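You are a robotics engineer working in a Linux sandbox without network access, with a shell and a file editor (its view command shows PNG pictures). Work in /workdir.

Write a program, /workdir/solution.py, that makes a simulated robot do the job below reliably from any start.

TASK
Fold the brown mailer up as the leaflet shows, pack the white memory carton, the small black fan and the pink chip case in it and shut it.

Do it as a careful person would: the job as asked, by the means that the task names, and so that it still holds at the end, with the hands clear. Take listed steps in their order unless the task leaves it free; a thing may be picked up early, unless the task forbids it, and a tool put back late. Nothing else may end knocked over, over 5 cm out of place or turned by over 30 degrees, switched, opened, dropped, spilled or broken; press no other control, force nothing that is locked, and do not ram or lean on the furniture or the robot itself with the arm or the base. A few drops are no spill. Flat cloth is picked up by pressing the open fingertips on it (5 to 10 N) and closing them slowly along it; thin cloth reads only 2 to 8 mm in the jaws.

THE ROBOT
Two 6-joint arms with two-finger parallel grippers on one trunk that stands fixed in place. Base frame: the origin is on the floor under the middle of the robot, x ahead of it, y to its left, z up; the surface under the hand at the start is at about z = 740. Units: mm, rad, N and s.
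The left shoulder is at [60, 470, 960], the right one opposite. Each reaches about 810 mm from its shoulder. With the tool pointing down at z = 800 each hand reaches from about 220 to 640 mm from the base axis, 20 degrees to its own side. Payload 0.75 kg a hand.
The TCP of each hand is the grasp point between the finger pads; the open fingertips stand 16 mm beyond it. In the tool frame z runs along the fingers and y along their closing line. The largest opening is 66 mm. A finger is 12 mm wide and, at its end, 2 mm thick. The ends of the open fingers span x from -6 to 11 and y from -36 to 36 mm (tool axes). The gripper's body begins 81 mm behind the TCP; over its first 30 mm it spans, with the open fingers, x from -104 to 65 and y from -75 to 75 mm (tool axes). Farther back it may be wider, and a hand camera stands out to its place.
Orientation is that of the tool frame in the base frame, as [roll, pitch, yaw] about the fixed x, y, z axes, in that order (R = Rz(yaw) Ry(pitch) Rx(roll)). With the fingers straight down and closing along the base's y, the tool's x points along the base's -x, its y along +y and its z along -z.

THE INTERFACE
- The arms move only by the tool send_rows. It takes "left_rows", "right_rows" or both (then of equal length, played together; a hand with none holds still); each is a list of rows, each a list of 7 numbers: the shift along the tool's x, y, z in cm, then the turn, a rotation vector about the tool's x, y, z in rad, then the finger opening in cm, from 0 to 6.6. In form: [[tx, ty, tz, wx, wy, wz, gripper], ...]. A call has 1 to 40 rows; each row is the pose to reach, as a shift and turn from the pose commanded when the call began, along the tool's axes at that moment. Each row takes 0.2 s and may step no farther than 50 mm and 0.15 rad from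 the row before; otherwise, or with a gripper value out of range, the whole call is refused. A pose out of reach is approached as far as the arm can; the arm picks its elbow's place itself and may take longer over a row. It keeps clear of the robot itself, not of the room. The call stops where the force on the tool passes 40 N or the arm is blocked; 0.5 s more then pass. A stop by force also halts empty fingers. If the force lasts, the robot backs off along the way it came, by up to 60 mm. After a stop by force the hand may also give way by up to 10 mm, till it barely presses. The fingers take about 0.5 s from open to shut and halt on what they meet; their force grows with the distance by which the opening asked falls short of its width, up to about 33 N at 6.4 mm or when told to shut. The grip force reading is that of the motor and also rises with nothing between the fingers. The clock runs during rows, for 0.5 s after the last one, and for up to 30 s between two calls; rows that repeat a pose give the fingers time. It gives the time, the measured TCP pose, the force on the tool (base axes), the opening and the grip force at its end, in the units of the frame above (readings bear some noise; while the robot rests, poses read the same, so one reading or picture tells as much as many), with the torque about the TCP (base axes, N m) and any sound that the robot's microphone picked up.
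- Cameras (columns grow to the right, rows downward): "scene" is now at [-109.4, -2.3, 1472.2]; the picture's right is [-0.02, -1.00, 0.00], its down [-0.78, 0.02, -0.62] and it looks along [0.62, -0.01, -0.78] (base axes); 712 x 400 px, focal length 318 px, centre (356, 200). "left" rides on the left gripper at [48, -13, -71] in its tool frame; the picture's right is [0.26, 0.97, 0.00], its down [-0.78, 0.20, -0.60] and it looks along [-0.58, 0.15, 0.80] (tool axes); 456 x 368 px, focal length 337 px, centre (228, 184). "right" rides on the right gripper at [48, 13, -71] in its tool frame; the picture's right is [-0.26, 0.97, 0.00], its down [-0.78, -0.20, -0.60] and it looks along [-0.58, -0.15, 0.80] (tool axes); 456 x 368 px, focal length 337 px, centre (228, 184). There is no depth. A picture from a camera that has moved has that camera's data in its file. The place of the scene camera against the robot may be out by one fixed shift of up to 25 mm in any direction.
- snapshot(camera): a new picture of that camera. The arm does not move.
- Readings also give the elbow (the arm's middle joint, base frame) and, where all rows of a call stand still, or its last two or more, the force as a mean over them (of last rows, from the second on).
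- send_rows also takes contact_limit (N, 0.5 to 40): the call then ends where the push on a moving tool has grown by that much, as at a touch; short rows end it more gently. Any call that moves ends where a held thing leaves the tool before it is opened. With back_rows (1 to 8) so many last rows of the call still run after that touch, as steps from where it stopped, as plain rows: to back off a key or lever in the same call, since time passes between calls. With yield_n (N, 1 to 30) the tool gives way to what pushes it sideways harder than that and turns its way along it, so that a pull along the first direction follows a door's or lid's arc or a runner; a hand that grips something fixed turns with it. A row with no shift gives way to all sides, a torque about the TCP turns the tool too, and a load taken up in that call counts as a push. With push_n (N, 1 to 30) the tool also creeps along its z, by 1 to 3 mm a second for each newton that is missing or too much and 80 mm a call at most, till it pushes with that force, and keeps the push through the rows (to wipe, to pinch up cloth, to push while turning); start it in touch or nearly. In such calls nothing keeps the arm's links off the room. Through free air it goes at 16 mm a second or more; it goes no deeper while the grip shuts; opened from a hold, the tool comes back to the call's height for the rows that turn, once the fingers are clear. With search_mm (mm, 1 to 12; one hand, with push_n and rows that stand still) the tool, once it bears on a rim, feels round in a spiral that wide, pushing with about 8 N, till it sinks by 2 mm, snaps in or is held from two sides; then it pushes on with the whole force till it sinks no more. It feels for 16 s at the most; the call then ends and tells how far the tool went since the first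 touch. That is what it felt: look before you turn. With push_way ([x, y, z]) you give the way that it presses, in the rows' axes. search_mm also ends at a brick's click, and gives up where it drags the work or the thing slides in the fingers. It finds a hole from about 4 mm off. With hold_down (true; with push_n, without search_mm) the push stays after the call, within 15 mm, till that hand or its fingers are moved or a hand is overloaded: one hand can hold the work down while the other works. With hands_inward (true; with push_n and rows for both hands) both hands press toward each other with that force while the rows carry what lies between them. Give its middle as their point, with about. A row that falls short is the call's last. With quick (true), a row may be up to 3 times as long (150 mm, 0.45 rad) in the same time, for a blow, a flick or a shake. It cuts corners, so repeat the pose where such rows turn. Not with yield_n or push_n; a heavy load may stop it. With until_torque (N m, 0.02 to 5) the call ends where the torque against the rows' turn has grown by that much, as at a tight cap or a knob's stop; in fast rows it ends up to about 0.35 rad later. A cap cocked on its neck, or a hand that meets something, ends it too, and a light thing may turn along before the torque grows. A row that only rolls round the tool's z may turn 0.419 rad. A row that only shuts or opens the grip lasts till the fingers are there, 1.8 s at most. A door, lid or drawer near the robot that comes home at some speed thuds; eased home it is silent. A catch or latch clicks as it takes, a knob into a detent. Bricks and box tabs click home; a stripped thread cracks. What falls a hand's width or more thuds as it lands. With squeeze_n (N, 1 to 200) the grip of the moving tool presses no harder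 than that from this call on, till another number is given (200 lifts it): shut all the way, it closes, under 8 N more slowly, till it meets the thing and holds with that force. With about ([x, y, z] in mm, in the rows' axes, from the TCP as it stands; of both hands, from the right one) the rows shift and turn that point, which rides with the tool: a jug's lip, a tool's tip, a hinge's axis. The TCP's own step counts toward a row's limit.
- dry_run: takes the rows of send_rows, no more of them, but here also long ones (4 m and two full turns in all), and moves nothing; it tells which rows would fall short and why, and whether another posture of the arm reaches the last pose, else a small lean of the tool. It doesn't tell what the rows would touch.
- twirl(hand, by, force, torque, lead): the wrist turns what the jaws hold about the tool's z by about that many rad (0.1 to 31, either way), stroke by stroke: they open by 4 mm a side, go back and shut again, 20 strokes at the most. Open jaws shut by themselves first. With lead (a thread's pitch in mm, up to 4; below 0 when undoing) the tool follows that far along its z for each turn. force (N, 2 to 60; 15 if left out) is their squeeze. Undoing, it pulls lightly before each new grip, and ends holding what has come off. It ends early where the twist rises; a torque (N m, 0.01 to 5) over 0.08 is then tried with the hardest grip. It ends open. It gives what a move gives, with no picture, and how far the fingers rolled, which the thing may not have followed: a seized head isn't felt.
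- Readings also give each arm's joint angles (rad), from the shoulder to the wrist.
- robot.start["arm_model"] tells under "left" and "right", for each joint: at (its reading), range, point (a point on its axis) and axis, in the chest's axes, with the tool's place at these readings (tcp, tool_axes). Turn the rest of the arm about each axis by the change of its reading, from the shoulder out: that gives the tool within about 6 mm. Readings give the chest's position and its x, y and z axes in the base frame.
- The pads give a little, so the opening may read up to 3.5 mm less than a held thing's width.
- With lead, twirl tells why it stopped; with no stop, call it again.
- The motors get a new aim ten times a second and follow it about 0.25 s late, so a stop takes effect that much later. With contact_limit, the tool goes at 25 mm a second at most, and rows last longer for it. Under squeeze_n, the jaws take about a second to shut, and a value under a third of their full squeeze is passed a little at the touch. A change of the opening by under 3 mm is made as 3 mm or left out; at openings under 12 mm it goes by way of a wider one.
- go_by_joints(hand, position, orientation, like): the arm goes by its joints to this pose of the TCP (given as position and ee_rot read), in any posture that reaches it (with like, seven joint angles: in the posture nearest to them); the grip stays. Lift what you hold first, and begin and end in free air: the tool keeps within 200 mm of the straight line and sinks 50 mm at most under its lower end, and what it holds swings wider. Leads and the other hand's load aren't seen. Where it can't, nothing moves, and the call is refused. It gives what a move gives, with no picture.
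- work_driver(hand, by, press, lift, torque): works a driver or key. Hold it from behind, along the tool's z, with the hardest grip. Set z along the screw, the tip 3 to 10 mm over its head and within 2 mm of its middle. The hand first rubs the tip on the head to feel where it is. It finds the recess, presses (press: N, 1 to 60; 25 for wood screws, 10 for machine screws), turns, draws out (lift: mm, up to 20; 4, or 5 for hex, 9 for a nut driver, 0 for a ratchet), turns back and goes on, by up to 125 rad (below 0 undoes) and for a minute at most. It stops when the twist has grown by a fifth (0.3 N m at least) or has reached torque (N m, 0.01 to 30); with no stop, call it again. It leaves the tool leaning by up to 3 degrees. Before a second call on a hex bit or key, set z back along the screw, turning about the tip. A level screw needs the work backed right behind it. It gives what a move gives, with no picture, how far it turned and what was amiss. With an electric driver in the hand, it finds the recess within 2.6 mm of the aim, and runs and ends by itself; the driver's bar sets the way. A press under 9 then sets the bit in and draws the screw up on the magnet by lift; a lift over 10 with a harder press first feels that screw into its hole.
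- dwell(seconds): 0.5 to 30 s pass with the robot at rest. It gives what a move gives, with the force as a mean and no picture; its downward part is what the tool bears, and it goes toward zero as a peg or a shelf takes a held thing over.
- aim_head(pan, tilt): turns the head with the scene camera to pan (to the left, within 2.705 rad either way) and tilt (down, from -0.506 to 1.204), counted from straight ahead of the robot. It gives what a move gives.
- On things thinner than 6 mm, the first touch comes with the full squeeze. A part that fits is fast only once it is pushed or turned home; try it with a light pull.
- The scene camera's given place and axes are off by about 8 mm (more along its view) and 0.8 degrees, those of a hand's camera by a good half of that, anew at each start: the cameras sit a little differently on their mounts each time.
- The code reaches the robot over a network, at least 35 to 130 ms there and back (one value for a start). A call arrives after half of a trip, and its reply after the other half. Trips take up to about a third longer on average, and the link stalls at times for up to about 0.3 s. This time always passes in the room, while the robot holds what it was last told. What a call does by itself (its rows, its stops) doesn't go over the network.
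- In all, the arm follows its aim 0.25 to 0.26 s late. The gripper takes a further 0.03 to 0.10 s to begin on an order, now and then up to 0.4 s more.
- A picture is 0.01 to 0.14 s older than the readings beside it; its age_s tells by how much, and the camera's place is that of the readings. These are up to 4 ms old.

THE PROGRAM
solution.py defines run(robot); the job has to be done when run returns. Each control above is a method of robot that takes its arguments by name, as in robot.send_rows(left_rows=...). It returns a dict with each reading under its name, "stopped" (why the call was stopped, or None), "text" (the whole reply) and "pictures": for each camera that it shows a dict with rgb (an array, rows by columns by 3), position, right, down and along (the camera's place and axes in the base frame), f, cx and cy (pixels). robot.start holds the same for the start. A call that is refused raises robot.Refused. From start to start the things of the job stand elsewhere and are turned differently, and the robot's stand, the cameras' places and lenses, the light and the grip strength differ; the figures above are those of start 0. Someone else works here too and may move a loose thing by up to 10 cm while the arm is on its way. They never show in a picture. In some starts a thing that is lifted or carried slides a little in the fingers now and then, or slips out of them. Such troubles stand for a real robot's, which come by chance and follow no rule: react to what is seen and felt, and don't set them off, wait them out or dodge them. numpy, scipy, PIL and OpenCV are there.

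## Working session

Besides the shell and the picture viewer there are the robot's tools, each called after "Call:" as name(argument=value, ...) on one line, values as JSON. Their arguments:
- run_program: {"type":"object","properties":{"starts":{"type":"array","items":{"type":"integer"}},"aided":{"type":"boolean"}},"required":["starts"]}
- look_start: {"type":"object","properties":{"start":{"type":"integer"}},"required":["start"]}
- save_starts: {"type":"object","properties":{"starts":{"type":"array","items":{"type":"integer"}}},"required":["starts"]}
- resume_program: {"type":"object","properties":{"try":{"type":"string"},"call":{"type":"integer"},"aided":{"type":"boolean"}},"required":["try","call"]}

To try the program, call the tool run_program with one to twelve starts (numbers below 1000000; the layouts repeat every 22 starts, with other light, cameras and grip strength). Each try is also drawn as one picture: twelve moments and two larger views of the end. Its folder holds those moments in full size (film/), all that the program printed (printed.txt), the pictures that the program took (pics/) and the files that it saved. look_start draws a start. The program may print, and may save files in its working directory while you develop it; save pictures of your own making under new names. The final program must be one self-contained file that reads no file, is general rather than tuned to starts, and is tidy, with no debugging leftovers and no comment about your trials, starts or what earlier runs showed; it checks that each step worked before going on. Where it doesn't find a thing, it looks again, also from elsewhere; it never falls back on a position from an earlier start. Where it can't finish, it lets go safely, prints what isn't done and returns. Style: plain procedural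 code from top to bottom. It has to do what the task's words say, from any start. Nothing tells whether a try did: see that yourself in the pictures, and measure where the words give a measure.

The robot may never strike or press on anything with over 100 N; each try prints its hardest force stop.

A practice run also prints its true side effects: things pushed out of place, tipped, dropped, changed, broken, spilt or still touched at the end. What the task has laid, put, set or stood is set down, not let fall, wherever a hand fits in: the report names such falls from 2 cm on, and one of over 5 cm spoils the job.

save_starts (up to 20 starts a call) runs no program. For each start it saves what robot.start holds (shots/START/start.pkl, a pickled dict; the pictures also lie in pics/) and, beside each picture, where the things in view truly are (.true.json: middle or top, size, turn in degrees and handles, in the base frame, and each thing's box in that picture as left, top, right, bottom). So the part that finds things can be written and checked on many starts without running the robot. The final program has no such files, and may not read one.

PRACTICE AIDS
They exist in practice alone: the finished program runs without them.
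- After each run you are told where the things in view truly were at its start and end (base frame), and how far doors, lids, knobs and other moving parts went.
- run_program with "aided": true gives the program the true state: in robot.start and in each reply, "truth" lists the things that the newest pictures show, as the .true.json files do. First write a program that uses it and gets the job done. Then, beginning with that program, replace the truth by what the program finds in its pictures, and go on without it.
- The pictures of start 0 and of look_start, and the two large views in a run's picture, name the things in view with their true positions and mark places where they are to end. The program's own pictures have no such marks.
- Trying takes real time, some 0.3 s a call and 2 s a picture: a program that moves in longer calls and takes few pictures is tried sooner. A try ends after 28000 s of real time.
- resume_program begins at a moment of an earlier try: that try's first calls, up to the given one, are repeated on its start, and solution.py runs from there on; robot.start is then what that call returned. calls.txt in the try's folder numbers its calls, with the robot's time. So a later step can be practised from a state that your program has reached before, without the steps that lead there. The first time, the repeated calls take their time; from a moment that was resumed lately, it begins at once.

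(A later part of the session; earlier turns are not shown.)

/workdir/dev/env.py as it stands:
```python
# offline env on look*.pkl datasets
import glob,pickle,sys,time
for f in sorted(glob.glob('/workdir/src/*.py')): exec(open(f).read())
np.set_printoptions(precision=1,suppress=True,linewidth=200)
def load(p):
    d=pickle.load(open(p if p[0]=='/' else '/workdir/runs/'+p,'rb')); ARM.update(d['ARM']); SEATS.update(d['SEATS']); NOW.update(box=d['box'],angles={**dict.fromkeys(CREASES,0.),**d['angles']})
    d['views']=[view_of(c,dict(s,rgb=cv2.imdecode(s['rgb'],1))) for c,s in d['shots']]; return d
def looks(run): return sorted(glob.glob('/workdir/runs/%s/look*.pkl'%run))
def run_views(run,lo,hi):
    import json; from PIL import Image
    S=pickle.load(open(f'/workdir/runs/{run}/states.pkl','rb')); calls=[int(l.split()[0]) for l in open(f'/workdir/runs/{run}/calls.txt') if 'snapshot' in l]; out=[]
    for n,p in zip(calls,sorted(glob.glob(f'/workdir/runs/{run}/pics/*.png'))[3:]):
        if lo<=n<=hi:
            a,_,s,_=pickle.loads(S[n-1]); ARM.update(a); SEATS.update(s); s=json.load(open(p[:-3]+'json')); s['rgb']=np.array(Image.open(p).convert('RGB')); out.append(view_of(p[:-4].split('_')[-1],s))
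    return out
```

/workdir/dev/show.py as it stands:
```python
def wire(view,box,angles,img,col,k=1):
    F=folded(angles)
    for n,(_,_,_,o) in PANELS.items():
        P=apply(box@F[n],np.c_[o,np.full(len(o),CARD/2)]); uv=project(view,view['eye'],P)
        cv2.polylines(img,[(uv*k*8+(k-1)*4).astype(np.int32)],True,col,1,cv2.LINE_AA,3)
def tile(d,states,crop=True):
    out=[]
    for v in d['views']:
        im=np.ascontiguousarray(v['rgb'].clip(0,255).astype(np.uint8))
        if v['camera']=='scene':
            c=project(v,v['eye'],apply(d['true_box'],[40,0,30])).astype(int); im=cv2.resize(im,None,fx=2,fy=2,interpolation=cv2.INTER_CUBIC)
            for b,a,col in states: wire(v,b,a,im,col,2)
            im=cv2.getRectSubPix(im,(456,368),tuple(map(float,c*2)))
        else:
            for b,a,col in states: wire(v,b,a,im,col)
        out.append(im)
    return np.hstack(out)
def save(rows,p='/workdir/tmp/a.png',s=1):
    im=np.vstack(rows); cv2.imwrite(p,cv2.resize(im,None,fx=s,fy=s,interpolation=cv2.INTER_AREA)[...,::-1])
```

```bash
cd /workdir; W=150 ./o 072_start1 | awk '$1>=172 && $1<=300' | grep -v "hold_down" | head -70
```

```text
172 stand_lid_up:8e1.8 l 205,105,12 g49.9/0 F-2,1,-3  
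173 stand_lid_up:9 l 99,114,79 g50.3/1 F9,-4,-3 lid=88 Lw=6 
174 STOP stand_lid_up:11 stopped in row 9 (right hand): the force on the tool passed its limit at 40 N (the reading []
174 stand_lid_up:11 l 118,60,83 g50.3/1 F7,-5,0 lid=83 Lw=1 box5,0,-3,t0
175 stand_lid_up:12 l 118,61,85 g2.7/29 F2,-3,4  box-10,-13,5,t0
176 take_lid:11 r 14,-118,93 g65.9/0 F3,8,-4  box-11,-13,4,t0
177 crease_front:5 l 248,58,95 g2.0/30 F-12,6,1 bw=5 box113,20,-11,t1
181 LOOK 9 crease_front:6 t351 (396,151,-12) was box0,-9,3,t1 bw=9 lid=81 | err box-2,0,1,t1  True 1s
190 crease_front:8 l 36,58,249 g2.3/30 F16,-1,-4 bw=8 lid=19 Ro=3 fw=58 box-29,-1,-1,t59
191 crease_front:9w l 35,58,250 g2.0/30 F12,1,-4  box-30,0,0,t59
192 crease_front:10 r -110,-95,68 g0.0/22 F2,12,-3 bw=1 lid=29 Ro=-0 fw=33 box-52,-10,1,t53
193 crease_front:11 l 121,50,102 g2.0/30 F2,-0,3 bw=5 lid=83 box-1,-12,1,t3
196 LOOK 10 crease_front:12 t383 (394,138,-12) was box-1,-12,1,t2 fw=29 bw=8 lid=81 | err box-2,0,0,t2  True 3s
197 raise_back:1 l 85,85,100 g2.0/30 F12,-5,-1  box-31,10,5,t3
200 LOOK 11 raise_back:2 t388 (369,153,-7) was box-1,-6,1,t3 bw=14 lid=76 | err box-2,0,0,t3 bw+10 lid-7 fw-4 True 1s
209 raise_back:5 l 67,59,152 g2.7/30 F20,-1,-4 bw=101 lid=-27 Ro=2 box-2,1,0,t2
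210 raise_back:7 l 45,61,149 g2.7/30 F16,3,3 bw=111 Rw=-7 box-2,1,0,t2
211 raise_back:7 l 45,62,149 g2.7/30 F7,7,2  box-3,1,0,t2
212 raise_back:7 l 44,64,146 g2.7/30 F14,6,7  box-3,1,0,t1
213 raise_back:7 l 44,64,146 g2.7/30 F9,7,6  box-3,1,0,t1
214 raise_back:10 r -69,-171,130 g65.5/0 F3,9,-3 bw=100 lid=-24 Rw=-1 box-29,-12,1,t0
215 raise_back:11 l 16,53,140 g2.3/30 F4,-1,14 bw=119 lid=-40 box-29,-12,1,t0
218 LOOK 12 raise_back:12 t416 (341,145,-6) was box-29,-13,1,t0 bw=119 lid=-39 | err box-2,-1,0,t0  True 2s
219 overfold_back:2 l 3,51,134 g2.0/30 F6,-3,6 bw=130 box-13,-13,0,t0
220 overfold_back:4 l -7,48,130 g2.0/30 F5,-2,9 bw=135 box-13,-16,1,t0
221 overfold_back:5w l -8,48,130 g2.0/30 F3,-1,6  box-13,-16,1,t0
222 overfold_back:4 l -15,48,127 g2.0/29 F2,-1,14 bw=138 Lb=-4 box-13,-16,1,t0
223 overfold_back:5w l -16,48,126 g2.0/30 F1,1,11 Lb=-7 box-13,-16,1,t0
224 overfold_back:4 l -20,48,123 g2.0/30 F2,0,19 bw=142 Lb=-10 box-13,-16,1,t0
225 overfold_back:5w l -21,48,123 g2.0/30 F-2,3,13 Lb=-14 box-13,-16,1,t0
226 overfold_back:4 l -22,48,121 g2.0/30 F-4,4,25 bw=145 lid=-44 Lb=-17 box-13,-16,1,t0
227 overfold_back:5w l -23,48,117 g2.0/29 F-5,2,21 bw=149 lid=-48 Lb=-29 box-13,-16,1,t0
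228 overfold_back:4 l -23,48,117 g2.0/30 F-5,1,19  box-13,-16,1,t0
229 overfold_back:5w l -25,48,115 g2.0/30 F-5,2,18 Lb=-39 box-13,-16,1,t0
230 overfold_back:4 l -25,48,114 g2.0/30 F-3,0,24 bw=152 lid=-52 Lb=-42 box-13,-16,1,t0
231 overfold_back:5w l -27,48,107 g2.0/30 F-4,0,13 bw=160 lid=-60 Lb=-69 box-13,-16,1,t0
232 overfold_back:8w l -28,48,106 g2.0/30 F-4,-1,12  box-13,-16,1,t0
233 overfold_back:9 l 66,48,157 g2.0/30 F-8,4,-1 bw=94 lid=-20 Rb=-39 Lb=-39 box0,-16,0,t5
234 overfold_back:10 l 68,49,158 g65.9/0 F-7,4,0  box0,-16,0,t0
235 overfold_back:11 l 14,208,175 g65.9/0 F8,-2,0  box0,-16,0,t0
241 LOOK 13 overfold_back:12 t483 (342,129,-6) was box0,-16,0,t0 bw=91 lid=-17 Lb=-39 Rb=-40 | err box-2,-1,0,t0  True 5s
256 drag:13 l 166,175,5 g0.0/23 F-14,3,17  box68,-7,-14,t0
257 drag:14 l 148,182,66 g0.0/24 F6,-2,-5  box68,-7,-14,t0
258 park:3 l -146,194,220 g65.9/0 F7,0,-1 bw=83 fw=30 box-6,-4,3,t0
262 LOOK 14 drag:16 t519 (410,114,-20) was box-6,-4,3,t0  | err box-2,0,1,t0  True 1s
263 take_front:9 l -145,57,91 g43.7/0 F1,-1,4  box-2,0,1,t0
266 take_front:10e2.0 l -103,56,15 g43.7/0 F6,-3,-6  box-2,0,1,t0
267 take_front:11 l -95,56,28 g4.3/30 F3,2,7 fw=44 box-7,1,1,t0
268 take_front:12 l -102,56,39 g2.0/30 F5,-3,-5 fw=53 box-21,1,1,t3
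269 take_front:17 l -49,57,43 g2.0/30 F-9,2,2 fw=102 box0,0,0,t2
270 take_front:18 l -60,58,44 g2.0/30 F10,-3,-2 fw=88 box-1,3,0,t2
271 take_front:19 l -62,55,42 g2.0/30 F2,-3,7  box-3,1,0,t2
272 fold_sides:1 l -74,70,41 g2.0/30 F8,-4,-1  box-16,15,-1,t0
275 LOOK 15 fold_sides:2 t538 (403,134,-23) was box-3,3,0,t0 fw=90 | err box-2,-1,1,t0  True 1s
276 fold_front_ear:5 r -85,-174,82 g0.0/23 F0,2,4  box-3,0,1,t0
279 fold_front_ear:6e1.4 r -82,-134,29 g0.0/23 F-0,6,-4  box-4,1,1,t0
280 fold_front_ear:7 r -36,-62,30 g0.0/23 F-2,-14,4 Rf=153 box-4,3,1,t0
281 fold_front_ear:8w r -37,-61,29 g0.0/23 F-0,-8,2  box-4,3,1,t0
282 fold_front_ear:9 r 10,-153,61 g0.0/24 F2,10,-5 Rf=90 box-4,3,1,t0
285 fold_back_ear:14 r 60,-220,61 g0.0/23 F3,7,-6  box-6,3,1,t0
289 fold_back_ear:15e2.0 r 120,-122,18 g0.0/23 F1,3,-4  box-6,3,1,t0
290 fold_back_ear:16 r 36,-61,20 g0.0/24 F-2,-11,4 lid=-18 Rb=154 box-5,5,1,t0
291 fold_back_ear:17w r 37,-60,20 g0.0/24 F-1,-7,3  box-5,5,1,t0
292 fold_back_ear:18 r 12,-210,100 g0.0/23 F2,7,-6 Rb=92 box-5,5,1,t0
296 LOOK 16 fold_ears:6 t614 (402,139,-22) was box-5,5,1,t0 Rf=87 Rb=89 | err box-2,0,0,t0  True 2s
297 raise_side:11 r 15,-245,94 g65.9/0 F1,2,3  box-2,0,0,t0
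298 raise_side:14 l -62,57,65 g2.0/30 F0,0,-4 Li=3 Lt=3 box-3,-1,1,t10
```

```bash
cd /workdir; W=150 ./o 072_start13 | awk '$1>=190 && $1<=400' | grep -v "hold_down" | head -64
```

```text
190 overfold_back:5w l -14,50,125 g1.9/33 F-0,4,16 bw=154 lid=-53 Lb=-48 
191 overfold_back:4 l -19,50,120 g1.9/33 F1,4,24 bw=158 Lb=-60 
192 overfold_back:5w l -22,50,116 g2.2/33 F-1,3,16 bw=161 Rb=-74 lid=-58 Lb=-74 
193 overfold_back:4 l -22,50,115 g1.9/32 F-7,6,28 Rb=-78 Lb=-78 
194 overfold_back:5w l -22,50,114 g2.2/32 F-9,8,28  
195 overfold_back:4 l -22,50,114 g2.2/33 F-8,8,27  
196 overfold_back:5w l -22,50,114 g2.2/33 F-7,8,31  
197 overfold_back:4 l -22,50,114 g2.2/33 F-5,6,35  
198 STOP overfold_back:5 stopped (left hand): the force on the tool passed its limit at 40 N (the readings are from []
198 overfold_back:5w l -21,50,116 g1.9/33 F-2,4,7  
199 overfold_back:4 l -21,50,116 g1.9/33 F-1,2,8  
200 overfold_back:5w l -20,50,117 g1.9/33 F-1,3,7 Rb=-74 Lb=-74 
201 overfold_back:4 l -20,50,117 g1.9/32 F2,-0,10  
202 overfold_back:5w l -20,50,117 g1.9/33 F3,-1,9  
203 overfold_back:4 l -20,50,117 g1.9/33 F1,-0,8  
204 overfold_back:5w l -20,50,117 g1.9/33 F1,1,8  
205 overfold_back:8w l -20,50,117 g1.9/33 F1,0,8  
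206 overfold_back:9 l 73,47,182 g1.9/33 F-10,4,-1 bw=90 Rb=-45 lid=-19 Lb=-45 box13,-5,0,t11
207 overfold_back:10 l 75,47,182 g65.9/0 F-9,3,-1 lid=-16 box13,-5,0,t1
208 overfold_back:11 l 23,207,192 g65.9/0 F10,-2,0  box13,-5,0,t1
212 LOOK 11 overfold_back:12 t429 (380,158,-9) was box13,-5,0,t1 bw=89 lid=-13 Lb=-48 Rb=-50 | err  Rb-5 Rw+10 True 4s
227 drag:13 l 122,176,15 g0.0/26 F-8,1,2  box17,5,-5,t4
228 drag:14 l 109,179,95 g0.0/25 F9,-1,-4  box16,3,-5,t1
229 park:3 l -141,196,243 g65.6/0 F8,2,-0 bw=86 box-22,3,9,t1
233 LOOK 12 drag:16 t462 (397,159,-14) was box-22,3,9,t1  | err  Rw+9 True 1s
248 drag:13 l 89,179,15 g0.0/26 F-8,1,3  box27,6,-8,t4
249 drag:14 l 76,178,96 g0.0/26 F9,-1,-4  box26,5,-8,t1
254 LOOK 13 drag:16 t491 (424,157,-21) was box4,12,1,t1  | err  Rw+9 True 1s
270 drag:13 l 32,177,10 g0.0/25 F-5,3,4 Ri=-1 box-6,2,0,t3
271 drag:14 l 20,174,91 g0.0/26 F8,-0,-5  box-7,-1,0,t1
276 LOOK 14 drag:16 t519 (418,158,-20) was box-2,11,2,t1  | err  Rw+9 True 1s
277 take_front:9 l -131,55,119 g43.8/0 F1,0,3  
282 take_front:10e19.9 l -93,51,35 g43.5/0 F3,1,3 fw=22 box-1,0,0,t3
283 take_front:11 l -95,51,33 g0.0/25 F0,1,4  
284 take_front:12 l -96,51,57 g0.0/25 F6,-4,-4  
285 take_front:15 l -98,52,106 g43.8/0 F3,0,-5  
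290 LOOK 15 take_front:16 t539 (417,159,-20) was  fw=24 | err  Rw+9 True 1s
306 drag:13 l 51,168,14 g0.0/24 F-8,0,3 Ro=-6 Rt=-12 Ri=-12 box19,-4,-6,t6
307 drag:14 l 40,168,95 g0.0/24 F9,1,-4 Ro=2 Rt=0 Ri=-0 box22,0,-7,t1
308 park:3 l -143,196,243 g65.9/0 F6,0,-1 bw=83 lid=-19 box16,19,-4,t1
312 LOOK 16 drag:16 t568 (438,151,-26) was box16,19,-4,t1  | err  Rw+8 True 1s
327 drag:13 l -1,173,4 g0.0/26 F7,2,-4  box-13,-10,1,t0
328 drag:14 l -10,169,86 g0.0/26 F9,1,-4  box-13,-14,1,t0
333 LOOK 17 drag:16 t596 (420,146,-25) was box3,6,-2,t0  | err box0,-2,0,t0 Rw+8 True 1s
334 take_front:9 l -134,55,114 g44.2/0 F-1,-1,3  box0,-2,0,t0
339 take_front:10e19.9 l -95,51,31 g43.8/0 F2,-1,4  box-2,-1,0,t6
340 take_front:11 l -96,53,30 g0.0/26 F1,-0,3  
341 take_front:12 l -97,54,53 g0.0/26 F7,-3,-6  
342 take_front:15 l -99,54,101 g44.2/0 F8,-2,-4  
347 LOOK 18 take_front:16 t616 (419,147,-24) was  fw=25 | err  Rw+7 True 1s
348 take_front:9 l -134,55,114 g44.2/0 F-1,-0,2  
353 take_front:10e19.3 l -96,51,30 g43.8/0 F2,-1,3  box-1,-1,0,t6
354 take_front:11 l -97,52,29 g0.0/26 F2,-1,2  
355 take_front:12 l -98,54,52 g0.0/26 F6,-3,-6  
356 take_front:15 l -99,54,101 g44.2/0 F8,-3,-3  
360 LOOK 19 take_front:16 t635 (417,147,-24) was  fw=25 | err  Rw+8 True 1s
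360 GIVEUP the front wall does not stay in the fingers ['fold_walls', 'take_front', 'attempts']
361 let_go:7 l -144,193,245 g65.9/0 F2,0,-4  
362 let_go:8 l -164,212,323 g65.9/0 F3,-0,-5  
363 let_go:7 r 48,-240,214 g65.9/0 F-1,-2,1  
364 let_go:8 r 49,-257,263 g65.9/0 F-1,1,-5  
366 END t 646.9 bw=84 Rb=-45 Ro=0 fw=23 lid=-18 Lb=-45 Lo=0 Rt=-0 Rw=-9 Lt=-0 Lf=0 Li=0 Ri=0 Lw=0 tk=-1 Rf=0
```

```bash
cd /workdir; cat > o <<'E'
#!/bin/bash
# o RUN_startN [from call] [to call]
cut -c1-${W:-150} /workdir/runs/$1/out.txt | awk -v a=${2:-0} -v b=${3:-99999} '$1>=a && $1<=b' | grep -vE "${X:-hold_down}"
E
cat tmp/v.py; ./o 072_start1 205 330 | head -50; python3 tmp/v.py 072_start13 11,12,14,15
```

```text
exec(open('/workdir/dev/env.py').read()); exec(open('/workdir/dev/show.py').read())
L=looks(sys.argv[1]); rows=[]
for k in sys.argv[2].split(','):
    d=load(L[int(k)-1]); rows.append(tile(d,[(d['true_box'],d['true_angles'],(0,255,0))] if len(sys.argv)<4 else []))
save(rows)
206 LOOK 11 raise_back:12 t379 (362,151,-7) was box-11,-9,2,t0 bw=135 lid=-54 | err box-2,-1,0,t0 Rb+4 Rw+6 True 2s
207 overfold_back:2 l 6,53,134 g1.8/33 F6,3,15 bw=142 Lb=-10 lid=-50 box-2,-5,0,t0
208 overfold_back:4 l -3,53,132 g1.8/33 F2,5,19 bw=145 Lb=-17 box-2,-5,0,t0
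209 overfold_back:5w l -6,51,130 g1.9/33 F1,5,14 Lb=-22 box-2,-7,0,t0
210 overfold_back:4 l -12,51,127 g1.8/32 F1,5,27 bw=149 Lb=-27 box-2,-7,0,t0
211 overfold_back:5w l -15,51,124 g1.9/33 F-1,5,16 bw=151 Lb=-40 box-2,-7,0,t0
212 overfold_back:4 l -19,51,120 g1.9/33 F0,5,28 bw=155 Lb=-48 box-2,-7,0,t0
213 overfold_back:5w l -23,51,114 g1.9/33 F-0,4,15 bw=160 Lb=-72 lid=-58 box-2,-7,0,t0
214 overfold_back:4 l -23,51,112 g1.9/33 F-8,10,25 Lb=-76 box-2,-7,0,t0
215 overfold_back:5w l -24,51,111 g2.1/33 F-6,6,29 bw=163 Lb=-79 box-2,-7,0,t0
216 overfold_back:4 l -24,51,111 g2.1/33 F-6,8,28  box-2,-7,0,t0
217 overfold_back:5w l -24,51,111 g2.1/33 F-6,7,32  box-1,-7,0,t0
218 overfold_back:4 l -23,51,111 g2.1/33 F-8,9,30 lid=-60 box-1,-7,0,t0
219 overfold_back:5w l -23,51,111 g2.1/33 F-8,10,34  box-1,-7,0,t0
220 overfold_back:4 l -23,51,111 g2.1/33 F-8,8,36  box-1,-7,0,t0
221 STOP overfold_back:5 stopped (left hand): the force on the tool passed its limit at 40 N (the readings are from []
221 overfold_back:5w l -23,50,113 g1.9/33 F-3,3,6  box-1,-8,0,t0
222 overfold_back:4 l -22,50,113 g1.9/33 F2,-0,10  box-1,-8,0,t0
223 overfold_back:5w l -22,50,114 g1.9/33 F1,-0,9 Lb=-76 box-1,-8,0,t0
224 overfold_back:4 l -22,50,114 g1.9/33 F1,-0,9  box-1,-8,0,t0
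225 overfold_back:5w l -22,50,114 g1.9/33 F1,1,8  box-1,-8,0,t0
226 overfold_back:8w l -22,50,114 g1.9/33 F2,-0,8  box-1,-8,0,t0
227 overfold_back:9 l 73,47,179 g1.8/33 F-9,4,-2 bw=90 Rb=-45 Lb=-45 lid=-19 box11,-12,-1,t11
228 overfold_back:10 l 72,47,179 g65.9/0 F4,-1,1 lid=-15 box9,-12,0,t0
229 overfold_back:11 l 22,205,191 g65.9/0 F9,-3,-1  box9,-12,0,t0
234 LOOK 12 overfold_back:12 t458 (371,139,-6) was box9,-12,0,t0 bw=91 lid=-14 Lb=-47 Rb=-47 | err  Rw+5 True 4s
251 drag:13 l 136,185,14 g0.0/26 F-8,2,2 Lb=-41 Lw=-2 box2,9,-5,t0
252 drag:14 l 122,186,91 g0.0/26 F8,-3,-4  box2,9,-5,t0
253 park:3 l -140,196,242 g65.9/0 F8,1,-0 bw=82 box-41,-9,11,t0
257 LOOK 13 drag:16 t494 (415,140,-23) was box-41,-9,11,t0  | err box-41,-9,11,t0 bw+9 Lb-6 Rw+5 False 1s
262 LOOK 14 drag:16 t498 (415,140,-23) was box-41,-9,11,t0  | err box-41,-9,11,t0 bw+9 Lb-6 Rw+5 False 1s
267 LOOK 15 drag:16 t502 (374,147,-12) was box-41,-9,11,t0 fw=29 bw=81 lid=-16 tk=-3 Lf=-1 Lb=-42 Lw=-2 Lo=-2 Lt=2 Li=1 Rf=1 Rb=-46 Rw=-4 Ro=-1 Rt=1 R
284 drag:13 l 115,187,13 g0.0/24 F-7,1,3  box2,-2,1,t0
285 drag:14 l 103,189,91 g0.0/24 F9,-2,-5  box2,-2,1,t0
290 LOOK 16 drag:16 t535 (376,144,-11) was box-38,-11,12,t0  | err   True 1s
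307 drag:13 l 117,189,13 g0.0/26 F-8,2,3  box-2,5,-1,t0
308 drag:14 l 104,190,91 g0.0/26 F8,-0,-4  box-2,4,-1,t0
313 LOOK 17 drag:16 t567 (375,149,-12) was box-40,-8,11,t0  | err   True 1s
330 drag:13 l 115,187,14 g0.0/25 F-7,2,1  box2,-2,0,t0
```

View /workdir/tmp/a.png

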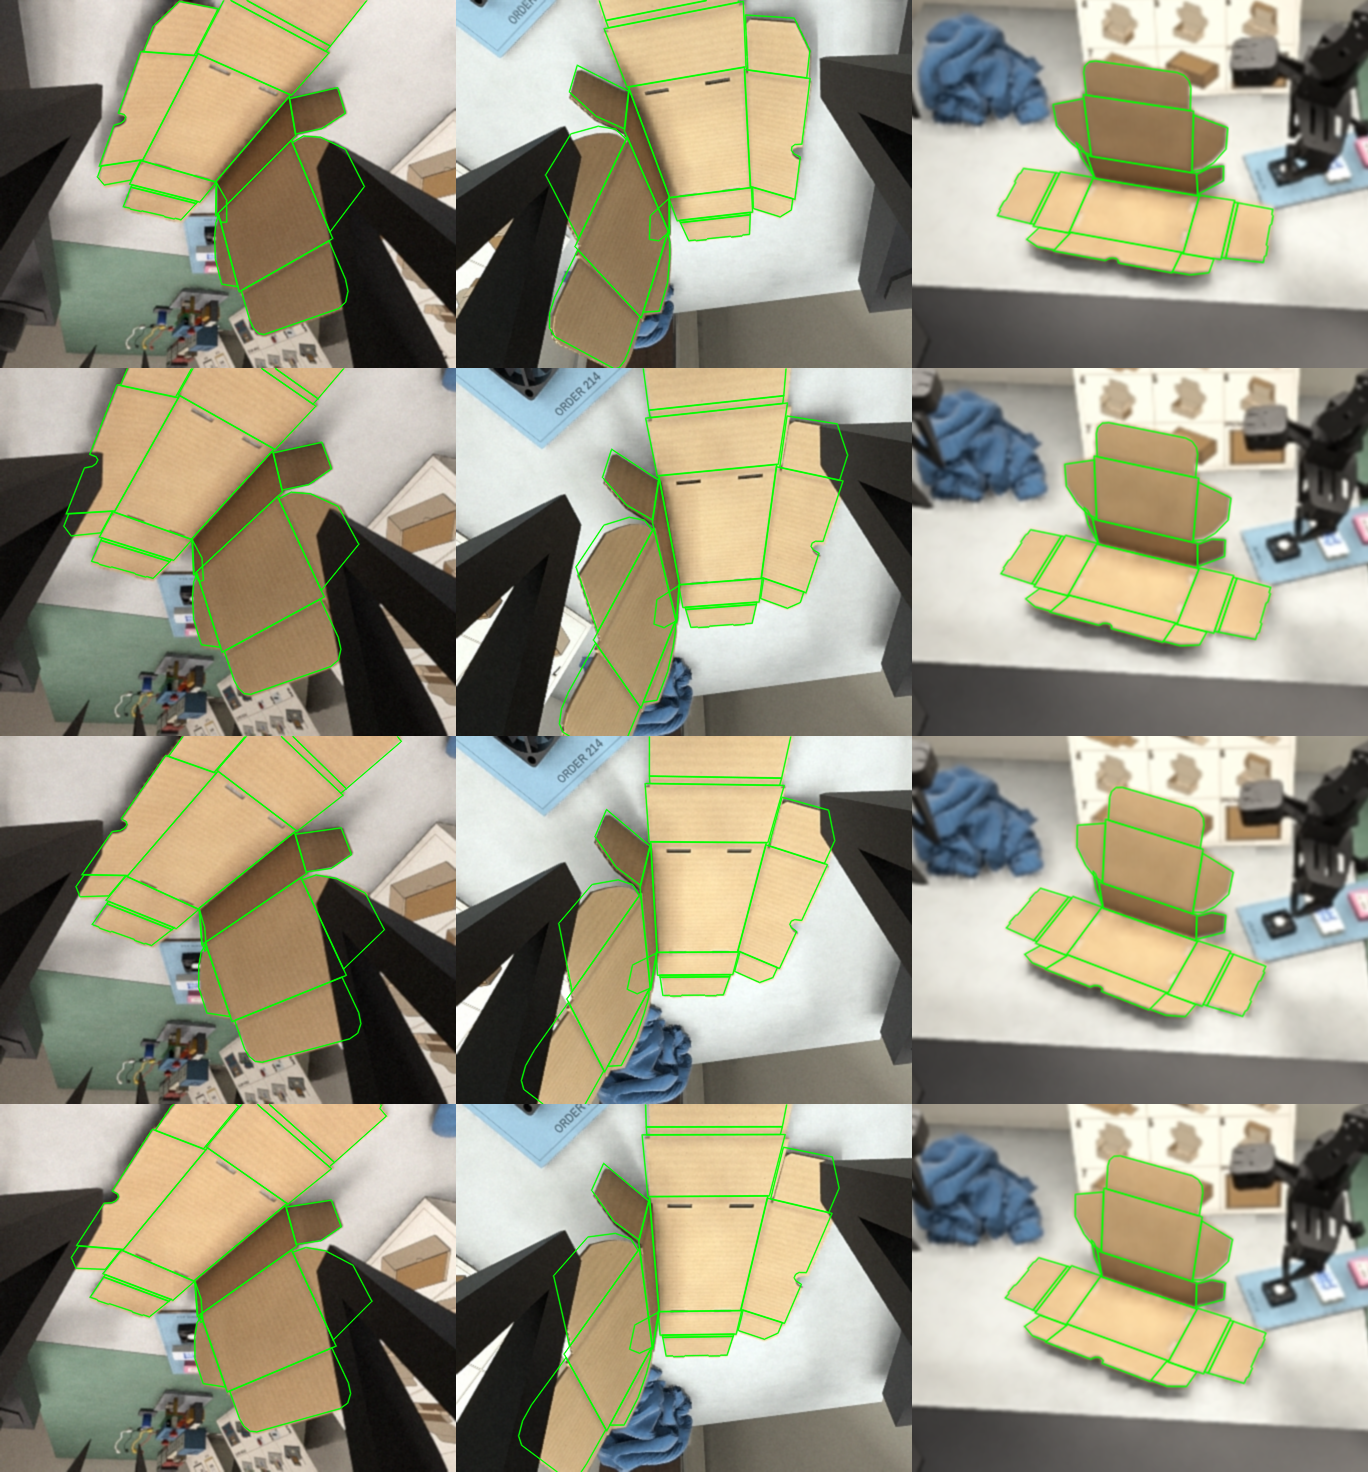

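```bash
cd /workdir; for d in runs/07[12]_*; do echo -n "${d##*/}: "; grep -E "overfold_back:(5w|4 )" $d/out.txt | grep -v STOP | awk '{split($4,p,","); sub(/F/,"",$6); split($6,f,","); b=""; for(i=7;i<=NF;i++) if($i~/^bw=/) b="("substr($i,4)")"; if($2~/w/) printf "%s/%s%s ",p[3],f[3],b; else printf "%s",b}'; echo; done | cut -c1-170; ./o 072_start9 225 285
```

```text
071_start0: (144)124/12 (148)119/16 (154)109/12(160) 
071_start1: 
071_start10: (143)128/12 (148)123/17 (152)111/14(160) 108/25(163) 
071_start11: (143)130/12 (147)124/16 (151)114/13(159) (162)110/25 
071_start13: (144)129/12 (148)124/16 (153)114/13(159) (162)110/26 
071_start15: (144)129/13 (148)124/17 (152)113/12(160) 110/26(163) 
071_start17: (144)130/13 (149)124/15 (154)114/14(160) 111/30(163) 111/26 
071_start2: (144)129/13 (148)124/17 (153)113/13(160) 110/27(163) 
071_start3: (144)127/13 (148)122/16 (152)111/14(160) 
071_start5: (144)128/12 (148)123/16 (154)112/14(160) 109/29 
071_start7: (143)128/12 (146)123/17 (151)113/15(158) (161)108/24 
071_start8: (143)129/13 (147)124/16 (151)114/14(158) (161)109/24 
072_start1: (145)130/14 (149)124/16(151) (155)114/15(160) 111/29(163) 111/32 111/34 113/6 114/9 114/8 
072_start13: (145)132/14 (150)125/16(154) (158)116/16(161) 114/28 114/31 116/7 117/7 117/9 117/8 
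072_start14: 130/12(144) (147)125/16 (151)114/12(159) (162)110/26 
072_start16: 
072_start18: (143)129/13 (147)123/17 (151)113/14(159) (162)109/22 
072_start19: (135)130/6 (138)126/11 (142)123/13 (145)117/21(149) 115/18 (152)107/13(160) 
072_start3: (143)130/12 (147)124/16 (151)113/13(159) 109/24(162) 
072_start4: 127/13(144) (147)122/16 (151)111/13(160) 108/24(163) 
072_start5: (144)128/12 (148)122/17(151) (154)112/14(161) 109/30 
072_start6: 
072_start7: 130/13(144) (147)124/16 (151)113/12(159) (162)109/26 
072_start9: (144)127/13 (148)119/16(152) (156)110/15(161) 
225 raise_back:11 l 16,51,134 g2.1/30 F5,2,11 bw=136 lid=-56 box-12,-13,1,t0
228 LOOK 13 raise_back:12 t419 (359,208,-7) was box-12,-13,1,t0 bw=134 lid=-53 | err   True 2s
229 overfold_back:2 l 4,55,131 g1.8/30 F5,4,15 bw=141 lid=-49 Lb=-8 box-2,-9,0,t0
230 overfold_back:4 l -4,55,128 g1.8/31 F3,7,17 bw=144 Lb=-15 box-2,-9,0,t0
231 overfold_back:5w l -6,54,127 g1.8/30 F1,6,13 Lb=-21 box-2,-10,0,t0
232 overfold_back:4 l -13,54,123 g1.8/31 F1,7,28 bw=148 Lb=-26 box-2,-10,0,t0
233 overfold_back:5w l -16,54,119 g2.1/30 F-1,7,16 bw=152 Lb=-42 box-2,-10,0,t0
234 overfold_back:4 l -20,54,115 g2.1/30 F-1,9,27 bw=156 lid=-54 Lb=-51 box-2,-10,0,t0
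235 overfold_back:5w l -23,54,110 g2.3/31 F0,6,15 bw=161 lid=-58 Lb=-73 box-2,-10,0,t0
236 overfold_back:8w l -24,54,109 g2.3/31 F-1,6,14  box-2,-10,0,t0
237 overfold_back:9 l 64,50,147 g2.3/32 F-10,5,8 bw=108 Rb=-42 lid=-35 Lb=-42 box-2,-13,0,t0
238 overfold_back:10 l 67,50,144 g65.5/0 F-6,2,2 bw=96 lid=-20 box-2,-13,0,t0
239 overfold_back:11 l 13,208,165 g65.5/0 F7,-1,0  box-2,-13,0,t0
244 LOOK 14 overfold_back:12 t464 (356,196,-7) was box-2,-13,0,t0 bw=93 lid=-18 Lb=-45 Rb=-45 | err   True 4s
259 drag:13 l 141,224,4 g0.0/26 F-11,-1,14  box53,37,-15,t0
260 drag:14 l 123,226,68 g0.0/26 F6,0,-3  box52,37,-15,t0
261 park:3 l -145,194,221 g66.0/0 F6,2,0 bw=85 lid=-15 box-2,-3,1,t0
265 LOOK 15 drag:16 t499 (412,226,-22) was box-2,-3,1,t0  | err   True 1s
266 take_front:9 l -145,54,94 g43.9/0 F5,-0,-0  
268 take_front:10e1.3 l -103,54,16 g43.9/0 F5,-3,-6  
269 take_front:11 l -97,55,24 g7.4/33 F-1,-2,9 fw=34 box3,-1,0,t0
270 take_front:12 l -100,54,43 g2.5/33 F5,-3,-5 fw=51 box-13,-2,0,t3
271 STOP take_front:17 None ["r as the arm can: row 4 (row 4: the arm can't take that pose from this posture; short by 5.0 mm and 0.07 rad)"]
271 take_front:17 l -77,54,42 g2.5/34 F-7,-0,5 fw=60 box4,-6,-2,t2
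272 STOP take_front:18 None ["r as the arm can: row 1 (row 1: the arm can't take that pose from this posture; short by 12.0 mm and 0.122 rad)"]
272 take_front:18 l -77,54,42 g2.5/33 F-4,1,3  box4,-6,-2,t2
273 STOP take_front:19 None ["r as the arm can: row 1 (row 1: the arm can't take that pose from this posture; short by 18.0 mm and 0.087 rad)"]
273 take_front:19 l -77,54,42 g2.5/33 F-4,0,3  box4,-6,-2,t2
274 fold_sides:1 l -57,32,37 g3.2/33 F-13,9,17 fw=54 box28,-26,-2,t0
277 LOOK 16 fold_sides:2 t514 (429,194,-23) was box25,9,1,t0 fw=55 | err box0,-2,-1,t0  True 1s
278 fold_front_ear:5 r -84,-174,80 g0.0/26 F1,2,2  box1,-3,-1,t0
279 STOP fold_front_ear:6 stopped in row 4 (right hand): the force on the tool passed its limit at 40 N (the reading []
283 fold_front_ear:6e4.4 r -85,-135,34 g1.2/4 F-3,-18,11 fw=49 Rf=-7 box6,10,-1,t0
284 STOP fold_front_ear:7 stopped in row 12 (right hand): the force on the tool passed its limit at 40 N (the readin []
284 fold_front_ear:7 r -7,-105,35 g1.8/0 F4,15,3  box20,63,21,t0
285 fold_front_ear:8w r -8,-106,35 g2.8/1 F3,10,1 fw=52 box21,63,20,t0
```

```bash
cd /workdir; cat dev/env.py; cat > tmp/q.py <<'E'
exec(open('/workdir/dev/env.py').read())
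S=pickle.load(open('/workdir/runs/%s/states.pkl'%sys.argv[1],'rb'))
h=sys.argv[2]
for n in sys.argv[3].split(','):
    a,now,s,G=pickle.loads(S[int(n)]); print(n,'q',a[h]['q'].round(2),'aim',a[h]['aim'].round(2))
print(a[h]['range'].T.round(2))
E
python3 tmp/q.py 072_start9 left 266,268,270,271,272,273,274;python3 tmp/q.py 072_start3 left 0; grep -h -B1 -A3 "take_front:17" runs/072_start3/out.txt | cut -c1-100; grep -H "LOOK.*drag:16" runs/07[12]*/out.txt | awk '{k=$1; sub(/.out.*/,"",k); a[k]=$6} END{for(k in a) printf "%s %s; ",substr(k,6),a[k]}'
```

```text
# offline env on look*.pkl datasets
import glob,pickle,sys,time
for f in sorted(glob.glob('/workdir/src/*.py')): exec(open(f).read())
np.set_printoptions(precision=1,suppress=True,linewidth=200)
def load(p):
    d=pickle.load(open(p if p[0]=='/' else '/workdir/runs/'+p,'rb')); ARM.update(d['ARM']); SEATS.update(d['SEATS']); NOW.update(box=d['box'],angles={**dict.fromkeys(CREASES,0.),**d['angles']})
    d['views']=[view_of(c,dict(s,rgb=cv2.imdecode(s['rgb'],1))) for c,s in d['shots']]; return d
def looks(run): return sorted(glob.glob('/workdir/runs/%s/look*.pkl'%run))
def run_views(run,lo,hi):
    import json; from PIL import Image
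    S=pickle.load(open(f'/workdir/runs/{run}/states.pkl','rb')); calls=[int(l.split()[0]) for l in open(f'/workdir/runs/{run}/calls.txt') if 'snapshot' in l]; out=[]
    for n,p in zip(calls,sorted(glob.glob(f'/workdir/runs/{run}/pics/*.png'))[3:]):
        if lo<=n<=hi:
            a,_,s,_=pickle.loads(S[n-1]); ARM.update(a); SEATS.update(s); s=json.load(open(p[:-3]+'json')); s['rgb']=np.array(Image.open(p).convert('RGB')); out.append(view_of(p[:-4].split('_')[-1],s))
    return out
266 q [ 0.6 -0.2  2.7 -1.   0.2 -0.3] aim [ 0.6  0.3  2.6 -2.4  0.3  1. ]
268 q [ 0.6  0.3  2.6 -2.6  0.4  1.4] aim [ 0.6  0.3  2.6 -2.6  0.3  1.3]
270 q [ 0.6  0.2  2.6 -2.5  0.3  1.2] aim [ 0.4  0.5  1.8 -3.  -1.1  1.6]
271 q [ 0.5  0.2  2.5 -2.3  0.   0.9] aim [ 0.5  0.3  2.1 -3.  -0.7  1.6]
272 q [ 0.5  0.2  2.5 -2.3  0.   0.9] aim [ 0.2  0.5  2.  -2.4 -0.9  0.8]
273 q [ 0.5  0.2  2.5 -2.4  0.   0.9] aim [ 0.3  0.5  2.  -2.4 -0.9  0.9]
274 q [ 0.6  0.2  2.4 -1.6  0.1  0.2] aim [ 0.3  0.5  2.  -2.4 -0.9  0.9]
[[-3.  -1.8  0.  -3.  -1.8 -3. ]
 [ 3.   1.2  3.1  3.   2.2  3. ]]
0 q [0.8 0.3 1.4 0.  1.4 0.7] aim [0.8 0.3 1.4 0.  1.4 0.7]
[[-3.  -1.8  0.  -3.  -1.8 -3. ]
 [ 3.   1.2  3.1  3.   2.2  3. ]]
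225 take_front:12 l -101,56,43 g3.0/23 F4,-4,-5 fw=47 box-13,0,0,t3
226 take_front:17 l -44,55,47 g3.2/23 F-8,2,5 fw=96 box9,-2,-1,t0
227 take_front:18 l -58,54,48 g2.7/23 F9,-2,-2 fw=86 box4,0,0,t0
228 take_front:19 l -58,53,47 g2.6/23 F1,-3,11  box2,0,-1,t0
229 fold_sides:1 l -61,46,47 g2.6/23 F8,4,4  box2,-5,1,t0
072_start13 (420,146,-25); 072_start14 (408,140,-21); 071_start13 (405,141,-19); 071_start0 (412,172,-21); 072_start1 (379,145,-12); 071_start1 (285,140,-3); 072_start16 (285,140,-4); 071_start2 (407,141,-20); 071_start15 (412,155,-21); 072_start3 (411,141,-22); 071_start3 (411,139,-21); 072_start4 (411,139,-21); 072_start18 (406,139,-19); 071_start17 (406,140,-20); 072_start5 (407,141,-20); 072_start19 (410,114,-20); 071_start5 (405,140,-22); 072_start6 (282,139,-3); 072_start7 (411,147,-21); 071_start7 (411,156,-21); 071_start8 (410,141,-19); 072_start9 (412,226,-22); 071_start10 (412,140,-22); 071_start11 (410,140,-21); 
```

```bash
cd /workdir; ./o 072_start7 255 345 | grep -v "^... park"; echo; ./o 072_start3 272 290
```

```text
255 take_front:18 l -60,55,45 g2.6/25 F8,-3,-2 fw=88 
256 take_front:19 l -60,51,45 g2.6/25 F3,-4,9  
257 fold_sides:1 l -69,60,44 g2.6/25 F10,-2,3  box-7,9,-1,t0
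260 LOOK 15 fold_sides:2 t498 (408,161,-21) was box3,7,0,t0 fw=87 | err box1,-2,-1,t0  True 1s
261 fold_front_ear:5 r -84,-174,81 g0.0/20 F1,3,4  box0,-2,-1,t0
265 fold_front_ear:6e2.3 r -82,-136,28 g0.0/19 F0,-0,-4  
266 fold_front_ear:7 r -36,-61,30 g0.0/19 F-2,-15,3 Rf=154 
267 fold_front_ear:8w r -36,-60,30 g0.0/19 F-1,-8,1  
268 fold_front_ear:9 r 10,-152,63 g0.0/20 F3,10,-4 Rf=91 
269 fold_back_ear:14 r 59,-219,60 g0.0/20 F2,8,-5  
273 fold_back_ear:15e2.9 r 117,-122,15 g0.0/20 F-1,-1,-4  box-2,0,0,t0
274 fold_back_ear:16 r 37,-61,17 g0.0/19 F-4,-11,3 Rb=152 box-3,3,1,t0
275 fold_back_ear:17w r 38,-60,17 g0.0/19 F-2,-6,2  box-3,3,1,t0
276 fold_back_ear:18 r 11,-209,98 g0.0/20 F1,6,-6 Rb=92 box-3,3,1,t0
279 LOOK 16 fold_ears:6 t550 (407,166,-20) was box-3,3,1,t0 Rf=90 Rb=90 | err   True 2s
280 raise_side:11 r 14,-245,92 g65.6/0 F1,2,3  
281 raise_side:14 l -60,52,67 g2.4/25 F-2,-1,-4 fw=82 box-2,-2,-1,t9
285 raise_side:15e1.1 r 16,-187,35 g65.6/0 F0,0,-4  box1,-3,-1,t9
286 raise_side:16 l -60,52,44 g2.4/25 F-2,9,24 Ro=10 Rt=5 fw=92 Ri=4 box-4,1,-2,t0
287 raise_side:17 r 17,-68,119 g66.0/1 F-5,-17,1 Ro=90 Rt=10 Ri=8 box-4,1,-2,t0
288 raise_side:18w r 17,-67,120 g66.0/0 F-4,-13,1  box-4,0,-2,t0
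289 raise_side:19 r 17,-255,161 g65.6/0 F4,9,-3 Ri=1 box-4,0,-2,t0
292 LOOK 17 raise_flap:3 t580 (405,167,-21) was box-4,0,-2,t0 Ro=50 | err  Ro-41 Rt-11 True 2s
293 fold_sides:5 l -86,-67,44 g2.6/25 F7,1,-0 fw=87 box-11,-90,22,t0
296 LOOK 18 fold_sides:6 t587 (364,88,1) was box7,-4,1,t0  | err box-3,0,0,t0 Ro-41 Rt-11 True 1s
297 right_back_wall:3 r -8,-99,128 g39.6/0 F-6,-10,-0 Ro=48 Rt=1 box-4,0,0,t0
300 right_back_wall:4e4.4 r 28,-98,28 g39.6/0 F-0,-1,-5 Ro=37 box-4,1,0,t0
301 right_back_wall:5 r 26,-95,30 g2.0/25 F1,4,-0 Rb=88 box-5,0,-1,t0
302 right_back_wall:6 r 27,-95,31 g2.6/6 F2,4,0  box-5,0,-1,t0
303 right_back_wall:7 r 23,-95,25 g2.6/7 F5,4,10 bw=92 box-5,0,-1,t0
304 right_back_wall:8 r 19,-97,18 g39.4/0 F2,3,3 Ro=30 box-6,0,-1,t0
305 right_back_wall:9 r -7,-96,135 g39.6/0 F-0,-1,-5 Ro=37 box-6,0,-1,t0
306 roll_side:6 r -2,-265,111 g65.6/0 F8,6,-2  box-6,0,-1,t0
310 roll_side:7e2.9 r 2,-246,69 g65.6/0 F2,3,-4  box-7,0,-1,t0
311 roll_side:8 r 1,-85,56 g65.5/0 F-7,-12,4 Ro=90 Rt=69 Ri=42 box-5,3,0,t0
312 roll_side:10 r 0,-80,51 g53.4/0 F-4,-5,4 Rt=78 Ri=37 box-6,2,0,t0
313 roll_side:10 r -0,-79,37 g46.6/0 F1,-0,4 Rt=96 box-6,2,0,t0
314 roll_side:10 r -0,-80,26 g38.8/0 F2,5,4 Ri=47 box-6,2,0,t0
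315 STOP roll_side:10 stopped in row 4 (right hand): the held thing left the tool; the commanded pose is now the []
316 roll_side:10 r -0,-84,26 g30.3/2 F-2,-1,-6 Ri=56 box-6,1,0,t1
316 roll_side:10 r -0,-84,26 g30.3/2 F-2,-1,-6  box-6,1,0,t1
317 roll_side:11 r 3,-90,32 g15.5/24 F5,5,-5 Rt=77 Ri=93 box-4,1,1,t2
318 roll_side:12 r 3,-91,33 g13.3/18 F1,3,-6 Rt=73 Ri=100 box-4,1,1,t2
319 roll_side:15 r 2,-91,28 g13.8/6 F-1,-1,7  box-5,2,0,t1
320 roll_side:15 r 3,-90,27 g13.8/6 F-3,-3,11  box-4,3,0,t0
321 roll_side:16 r 1,-93,29 g8.3/25 F1,1,-8 Rt=69 Ri=111 box-5,1,0,t1
322 lock_wall:9 r 2,-91,36 g49.6/0 F2,4,-3 Ro=87 Ri=78 box-5,1,0,t1
323 lock_wall:10 r 1,-91,136 g49.5/0 F-1,-2,-4 Ro=51 Rt=55 Ri=61 Rf=89 box-5,1,0,t1
327 LOOK 19 lock_wall:11 t638 (363,89,2) was box-5,1,0,t1 Ro=48 Rt=66 Ri=50 Rf=90 Rb=42 | err box-3,0,-1,t1 Rb-47 Rt+11 Ri-11 True 3s
328 roll_side:6 r -3,-266,111 g65.5/0 F-7,-5,-1  box-3,0,-1,t1
331 roll_side:7e2.4 r -1,-250,67 g65.5/0 F-2,-1,-4  box-3,0,-1,t1
332 roll_side:8 r 0,-88,61 g66.0/1 F-6,-9,11 Rt=68 Ri=50 box-3,1,-1,t1
333 roll_side:10 r 7,-87,61 g56.1/5 F-7,-14,16 Rt=81 Ri=35 Rf=98 box0,4,0,t0
334 roll_side:10 r 9,-86,58 g49.6/8 F-3,-10,29 Rt=128 Ri=-19 Rf=102 box0,6,1,t0
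335 STOP roll_side:10 stopped in row 4 (right hand): the force on the tool passed its limit at 48 N (the reading []
335 roll_side:10 r 13,-89,57 g44.2/1 F-1,-3,6 Ro=48 Rt=122 Ri=-10 Rf=96 box3,9,2,t0
336 roll_side:10 r 16,-88,57 g35.5/13 F-1,-12,34 bw=90 Ro=44 Rt=141 Ri=-30 box4,11,2,t0
337 roll_side:11 r 17,-93,54 g29.2/25 F5,-4,8 Ro=34 Ri=-24 Rf=88 box4,11,2,t0
338 roll_side:12 r 17,-94,54 g28.6/25 F5,-4,9  box4,11,2,t0
339 roll_side:15 r 17,-93,54 g29.2/7 F-6,-18,27 Rt=136 Ri=-18 box4,11,2,t0
340 roll_side:15 r 17,-93,54 g29.2/7 F-10,-22,32 Rf=92 box4,11,2,t0
341 roll_side:16 r 17,-96,54 g23.5/24 F0,-11,5 Ro=27 box4,12,2,t0
342 lock_wall:9 r 10,-89,54 g51.0/2 F5,1,4 Ro=30 Rt=117 Ri=5 box2,8,1,t0
343 lock_wall:10 r 1,-93,133 g50.3/0 F-1,-1,-5 Ro=40 Rt=82 box1,7,0,t0

272 right_back_wall:6 r 26,-96,32 g2.6/7 F-0,3,-0  box-2,-1,0,t0
273 right_back_wall:7 r 21,-96,24 g2.6/6 F2,1,10 bw=92 box-3,-1,0,t0
274 right_back_wall:8 r 15,-99,12 g39.5/0 F-1,-2,2 Ro=19 box-4,-1,0,t0
275 right_back_wall:9 r -6,-97,135 g39.7/0 F0,-1,-5 Ro=33 box-4,-1,0,t0
276 roll_side:6 r -4,-264,112 g65.6/0 F6,7,-2  box-4,-1,0,t0
279 roll_side:7e1.6 r -0,-248,66 g65.6/0 F-1,-1,-5  box-5,0,0,t0
280 roll_side:8 r -1,-87,54 g65.6/0 F-4,-9,3 Ro=90 Rt=89 Rb=92 Ri=23 box-1,5,3,t0
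281 roll_side:10 r -2,-82,50 g53.4/0 F-6,-12,2 Rt=95 box-2,4,3,t0
282 roll_side:10 r -2,-81,37 g46.6/1 F-2,-3,5 Rf=90 Rt=98 Ri=36 box-2,4,3,t0
283 roll_side:10 r -3,-81,25 g37.8/1 F1,3,5 Ri=50 box-3,3,2,t0
284 roll_side:10 r -4,-84,19 g30.2/1 F1,5,-3 Ri=60 box-3,2,2,t0
285 roll_side:11 r -2,-92,23 g8.3/22 F7,14,-2 Rt=70 Ri=111 box-3,2,2,t0
286 roll_side:12 r -3,-92,23 g8.3/23 F6,12,-3  box-3,2,2,t0
287 HEARD heard: click, click
287 roll_side:15 r -3,-92,17 g9.1/6 F-3,-2,10 Rt=81 Ri=100 box-3,2,2,t0
288 roll_side:16 r -5,-94,18 g8.3/22 F0,3,-6  box-4,1,1,t0
289 fold_sides:9 l -66,52,46 g24.5/0 F-0,0,0  box-3,-1,1,t1
290 fold_sides:10 l -65,92,107 g24.5/0 F4,-5,-4  box-2,-1,1,t1
```

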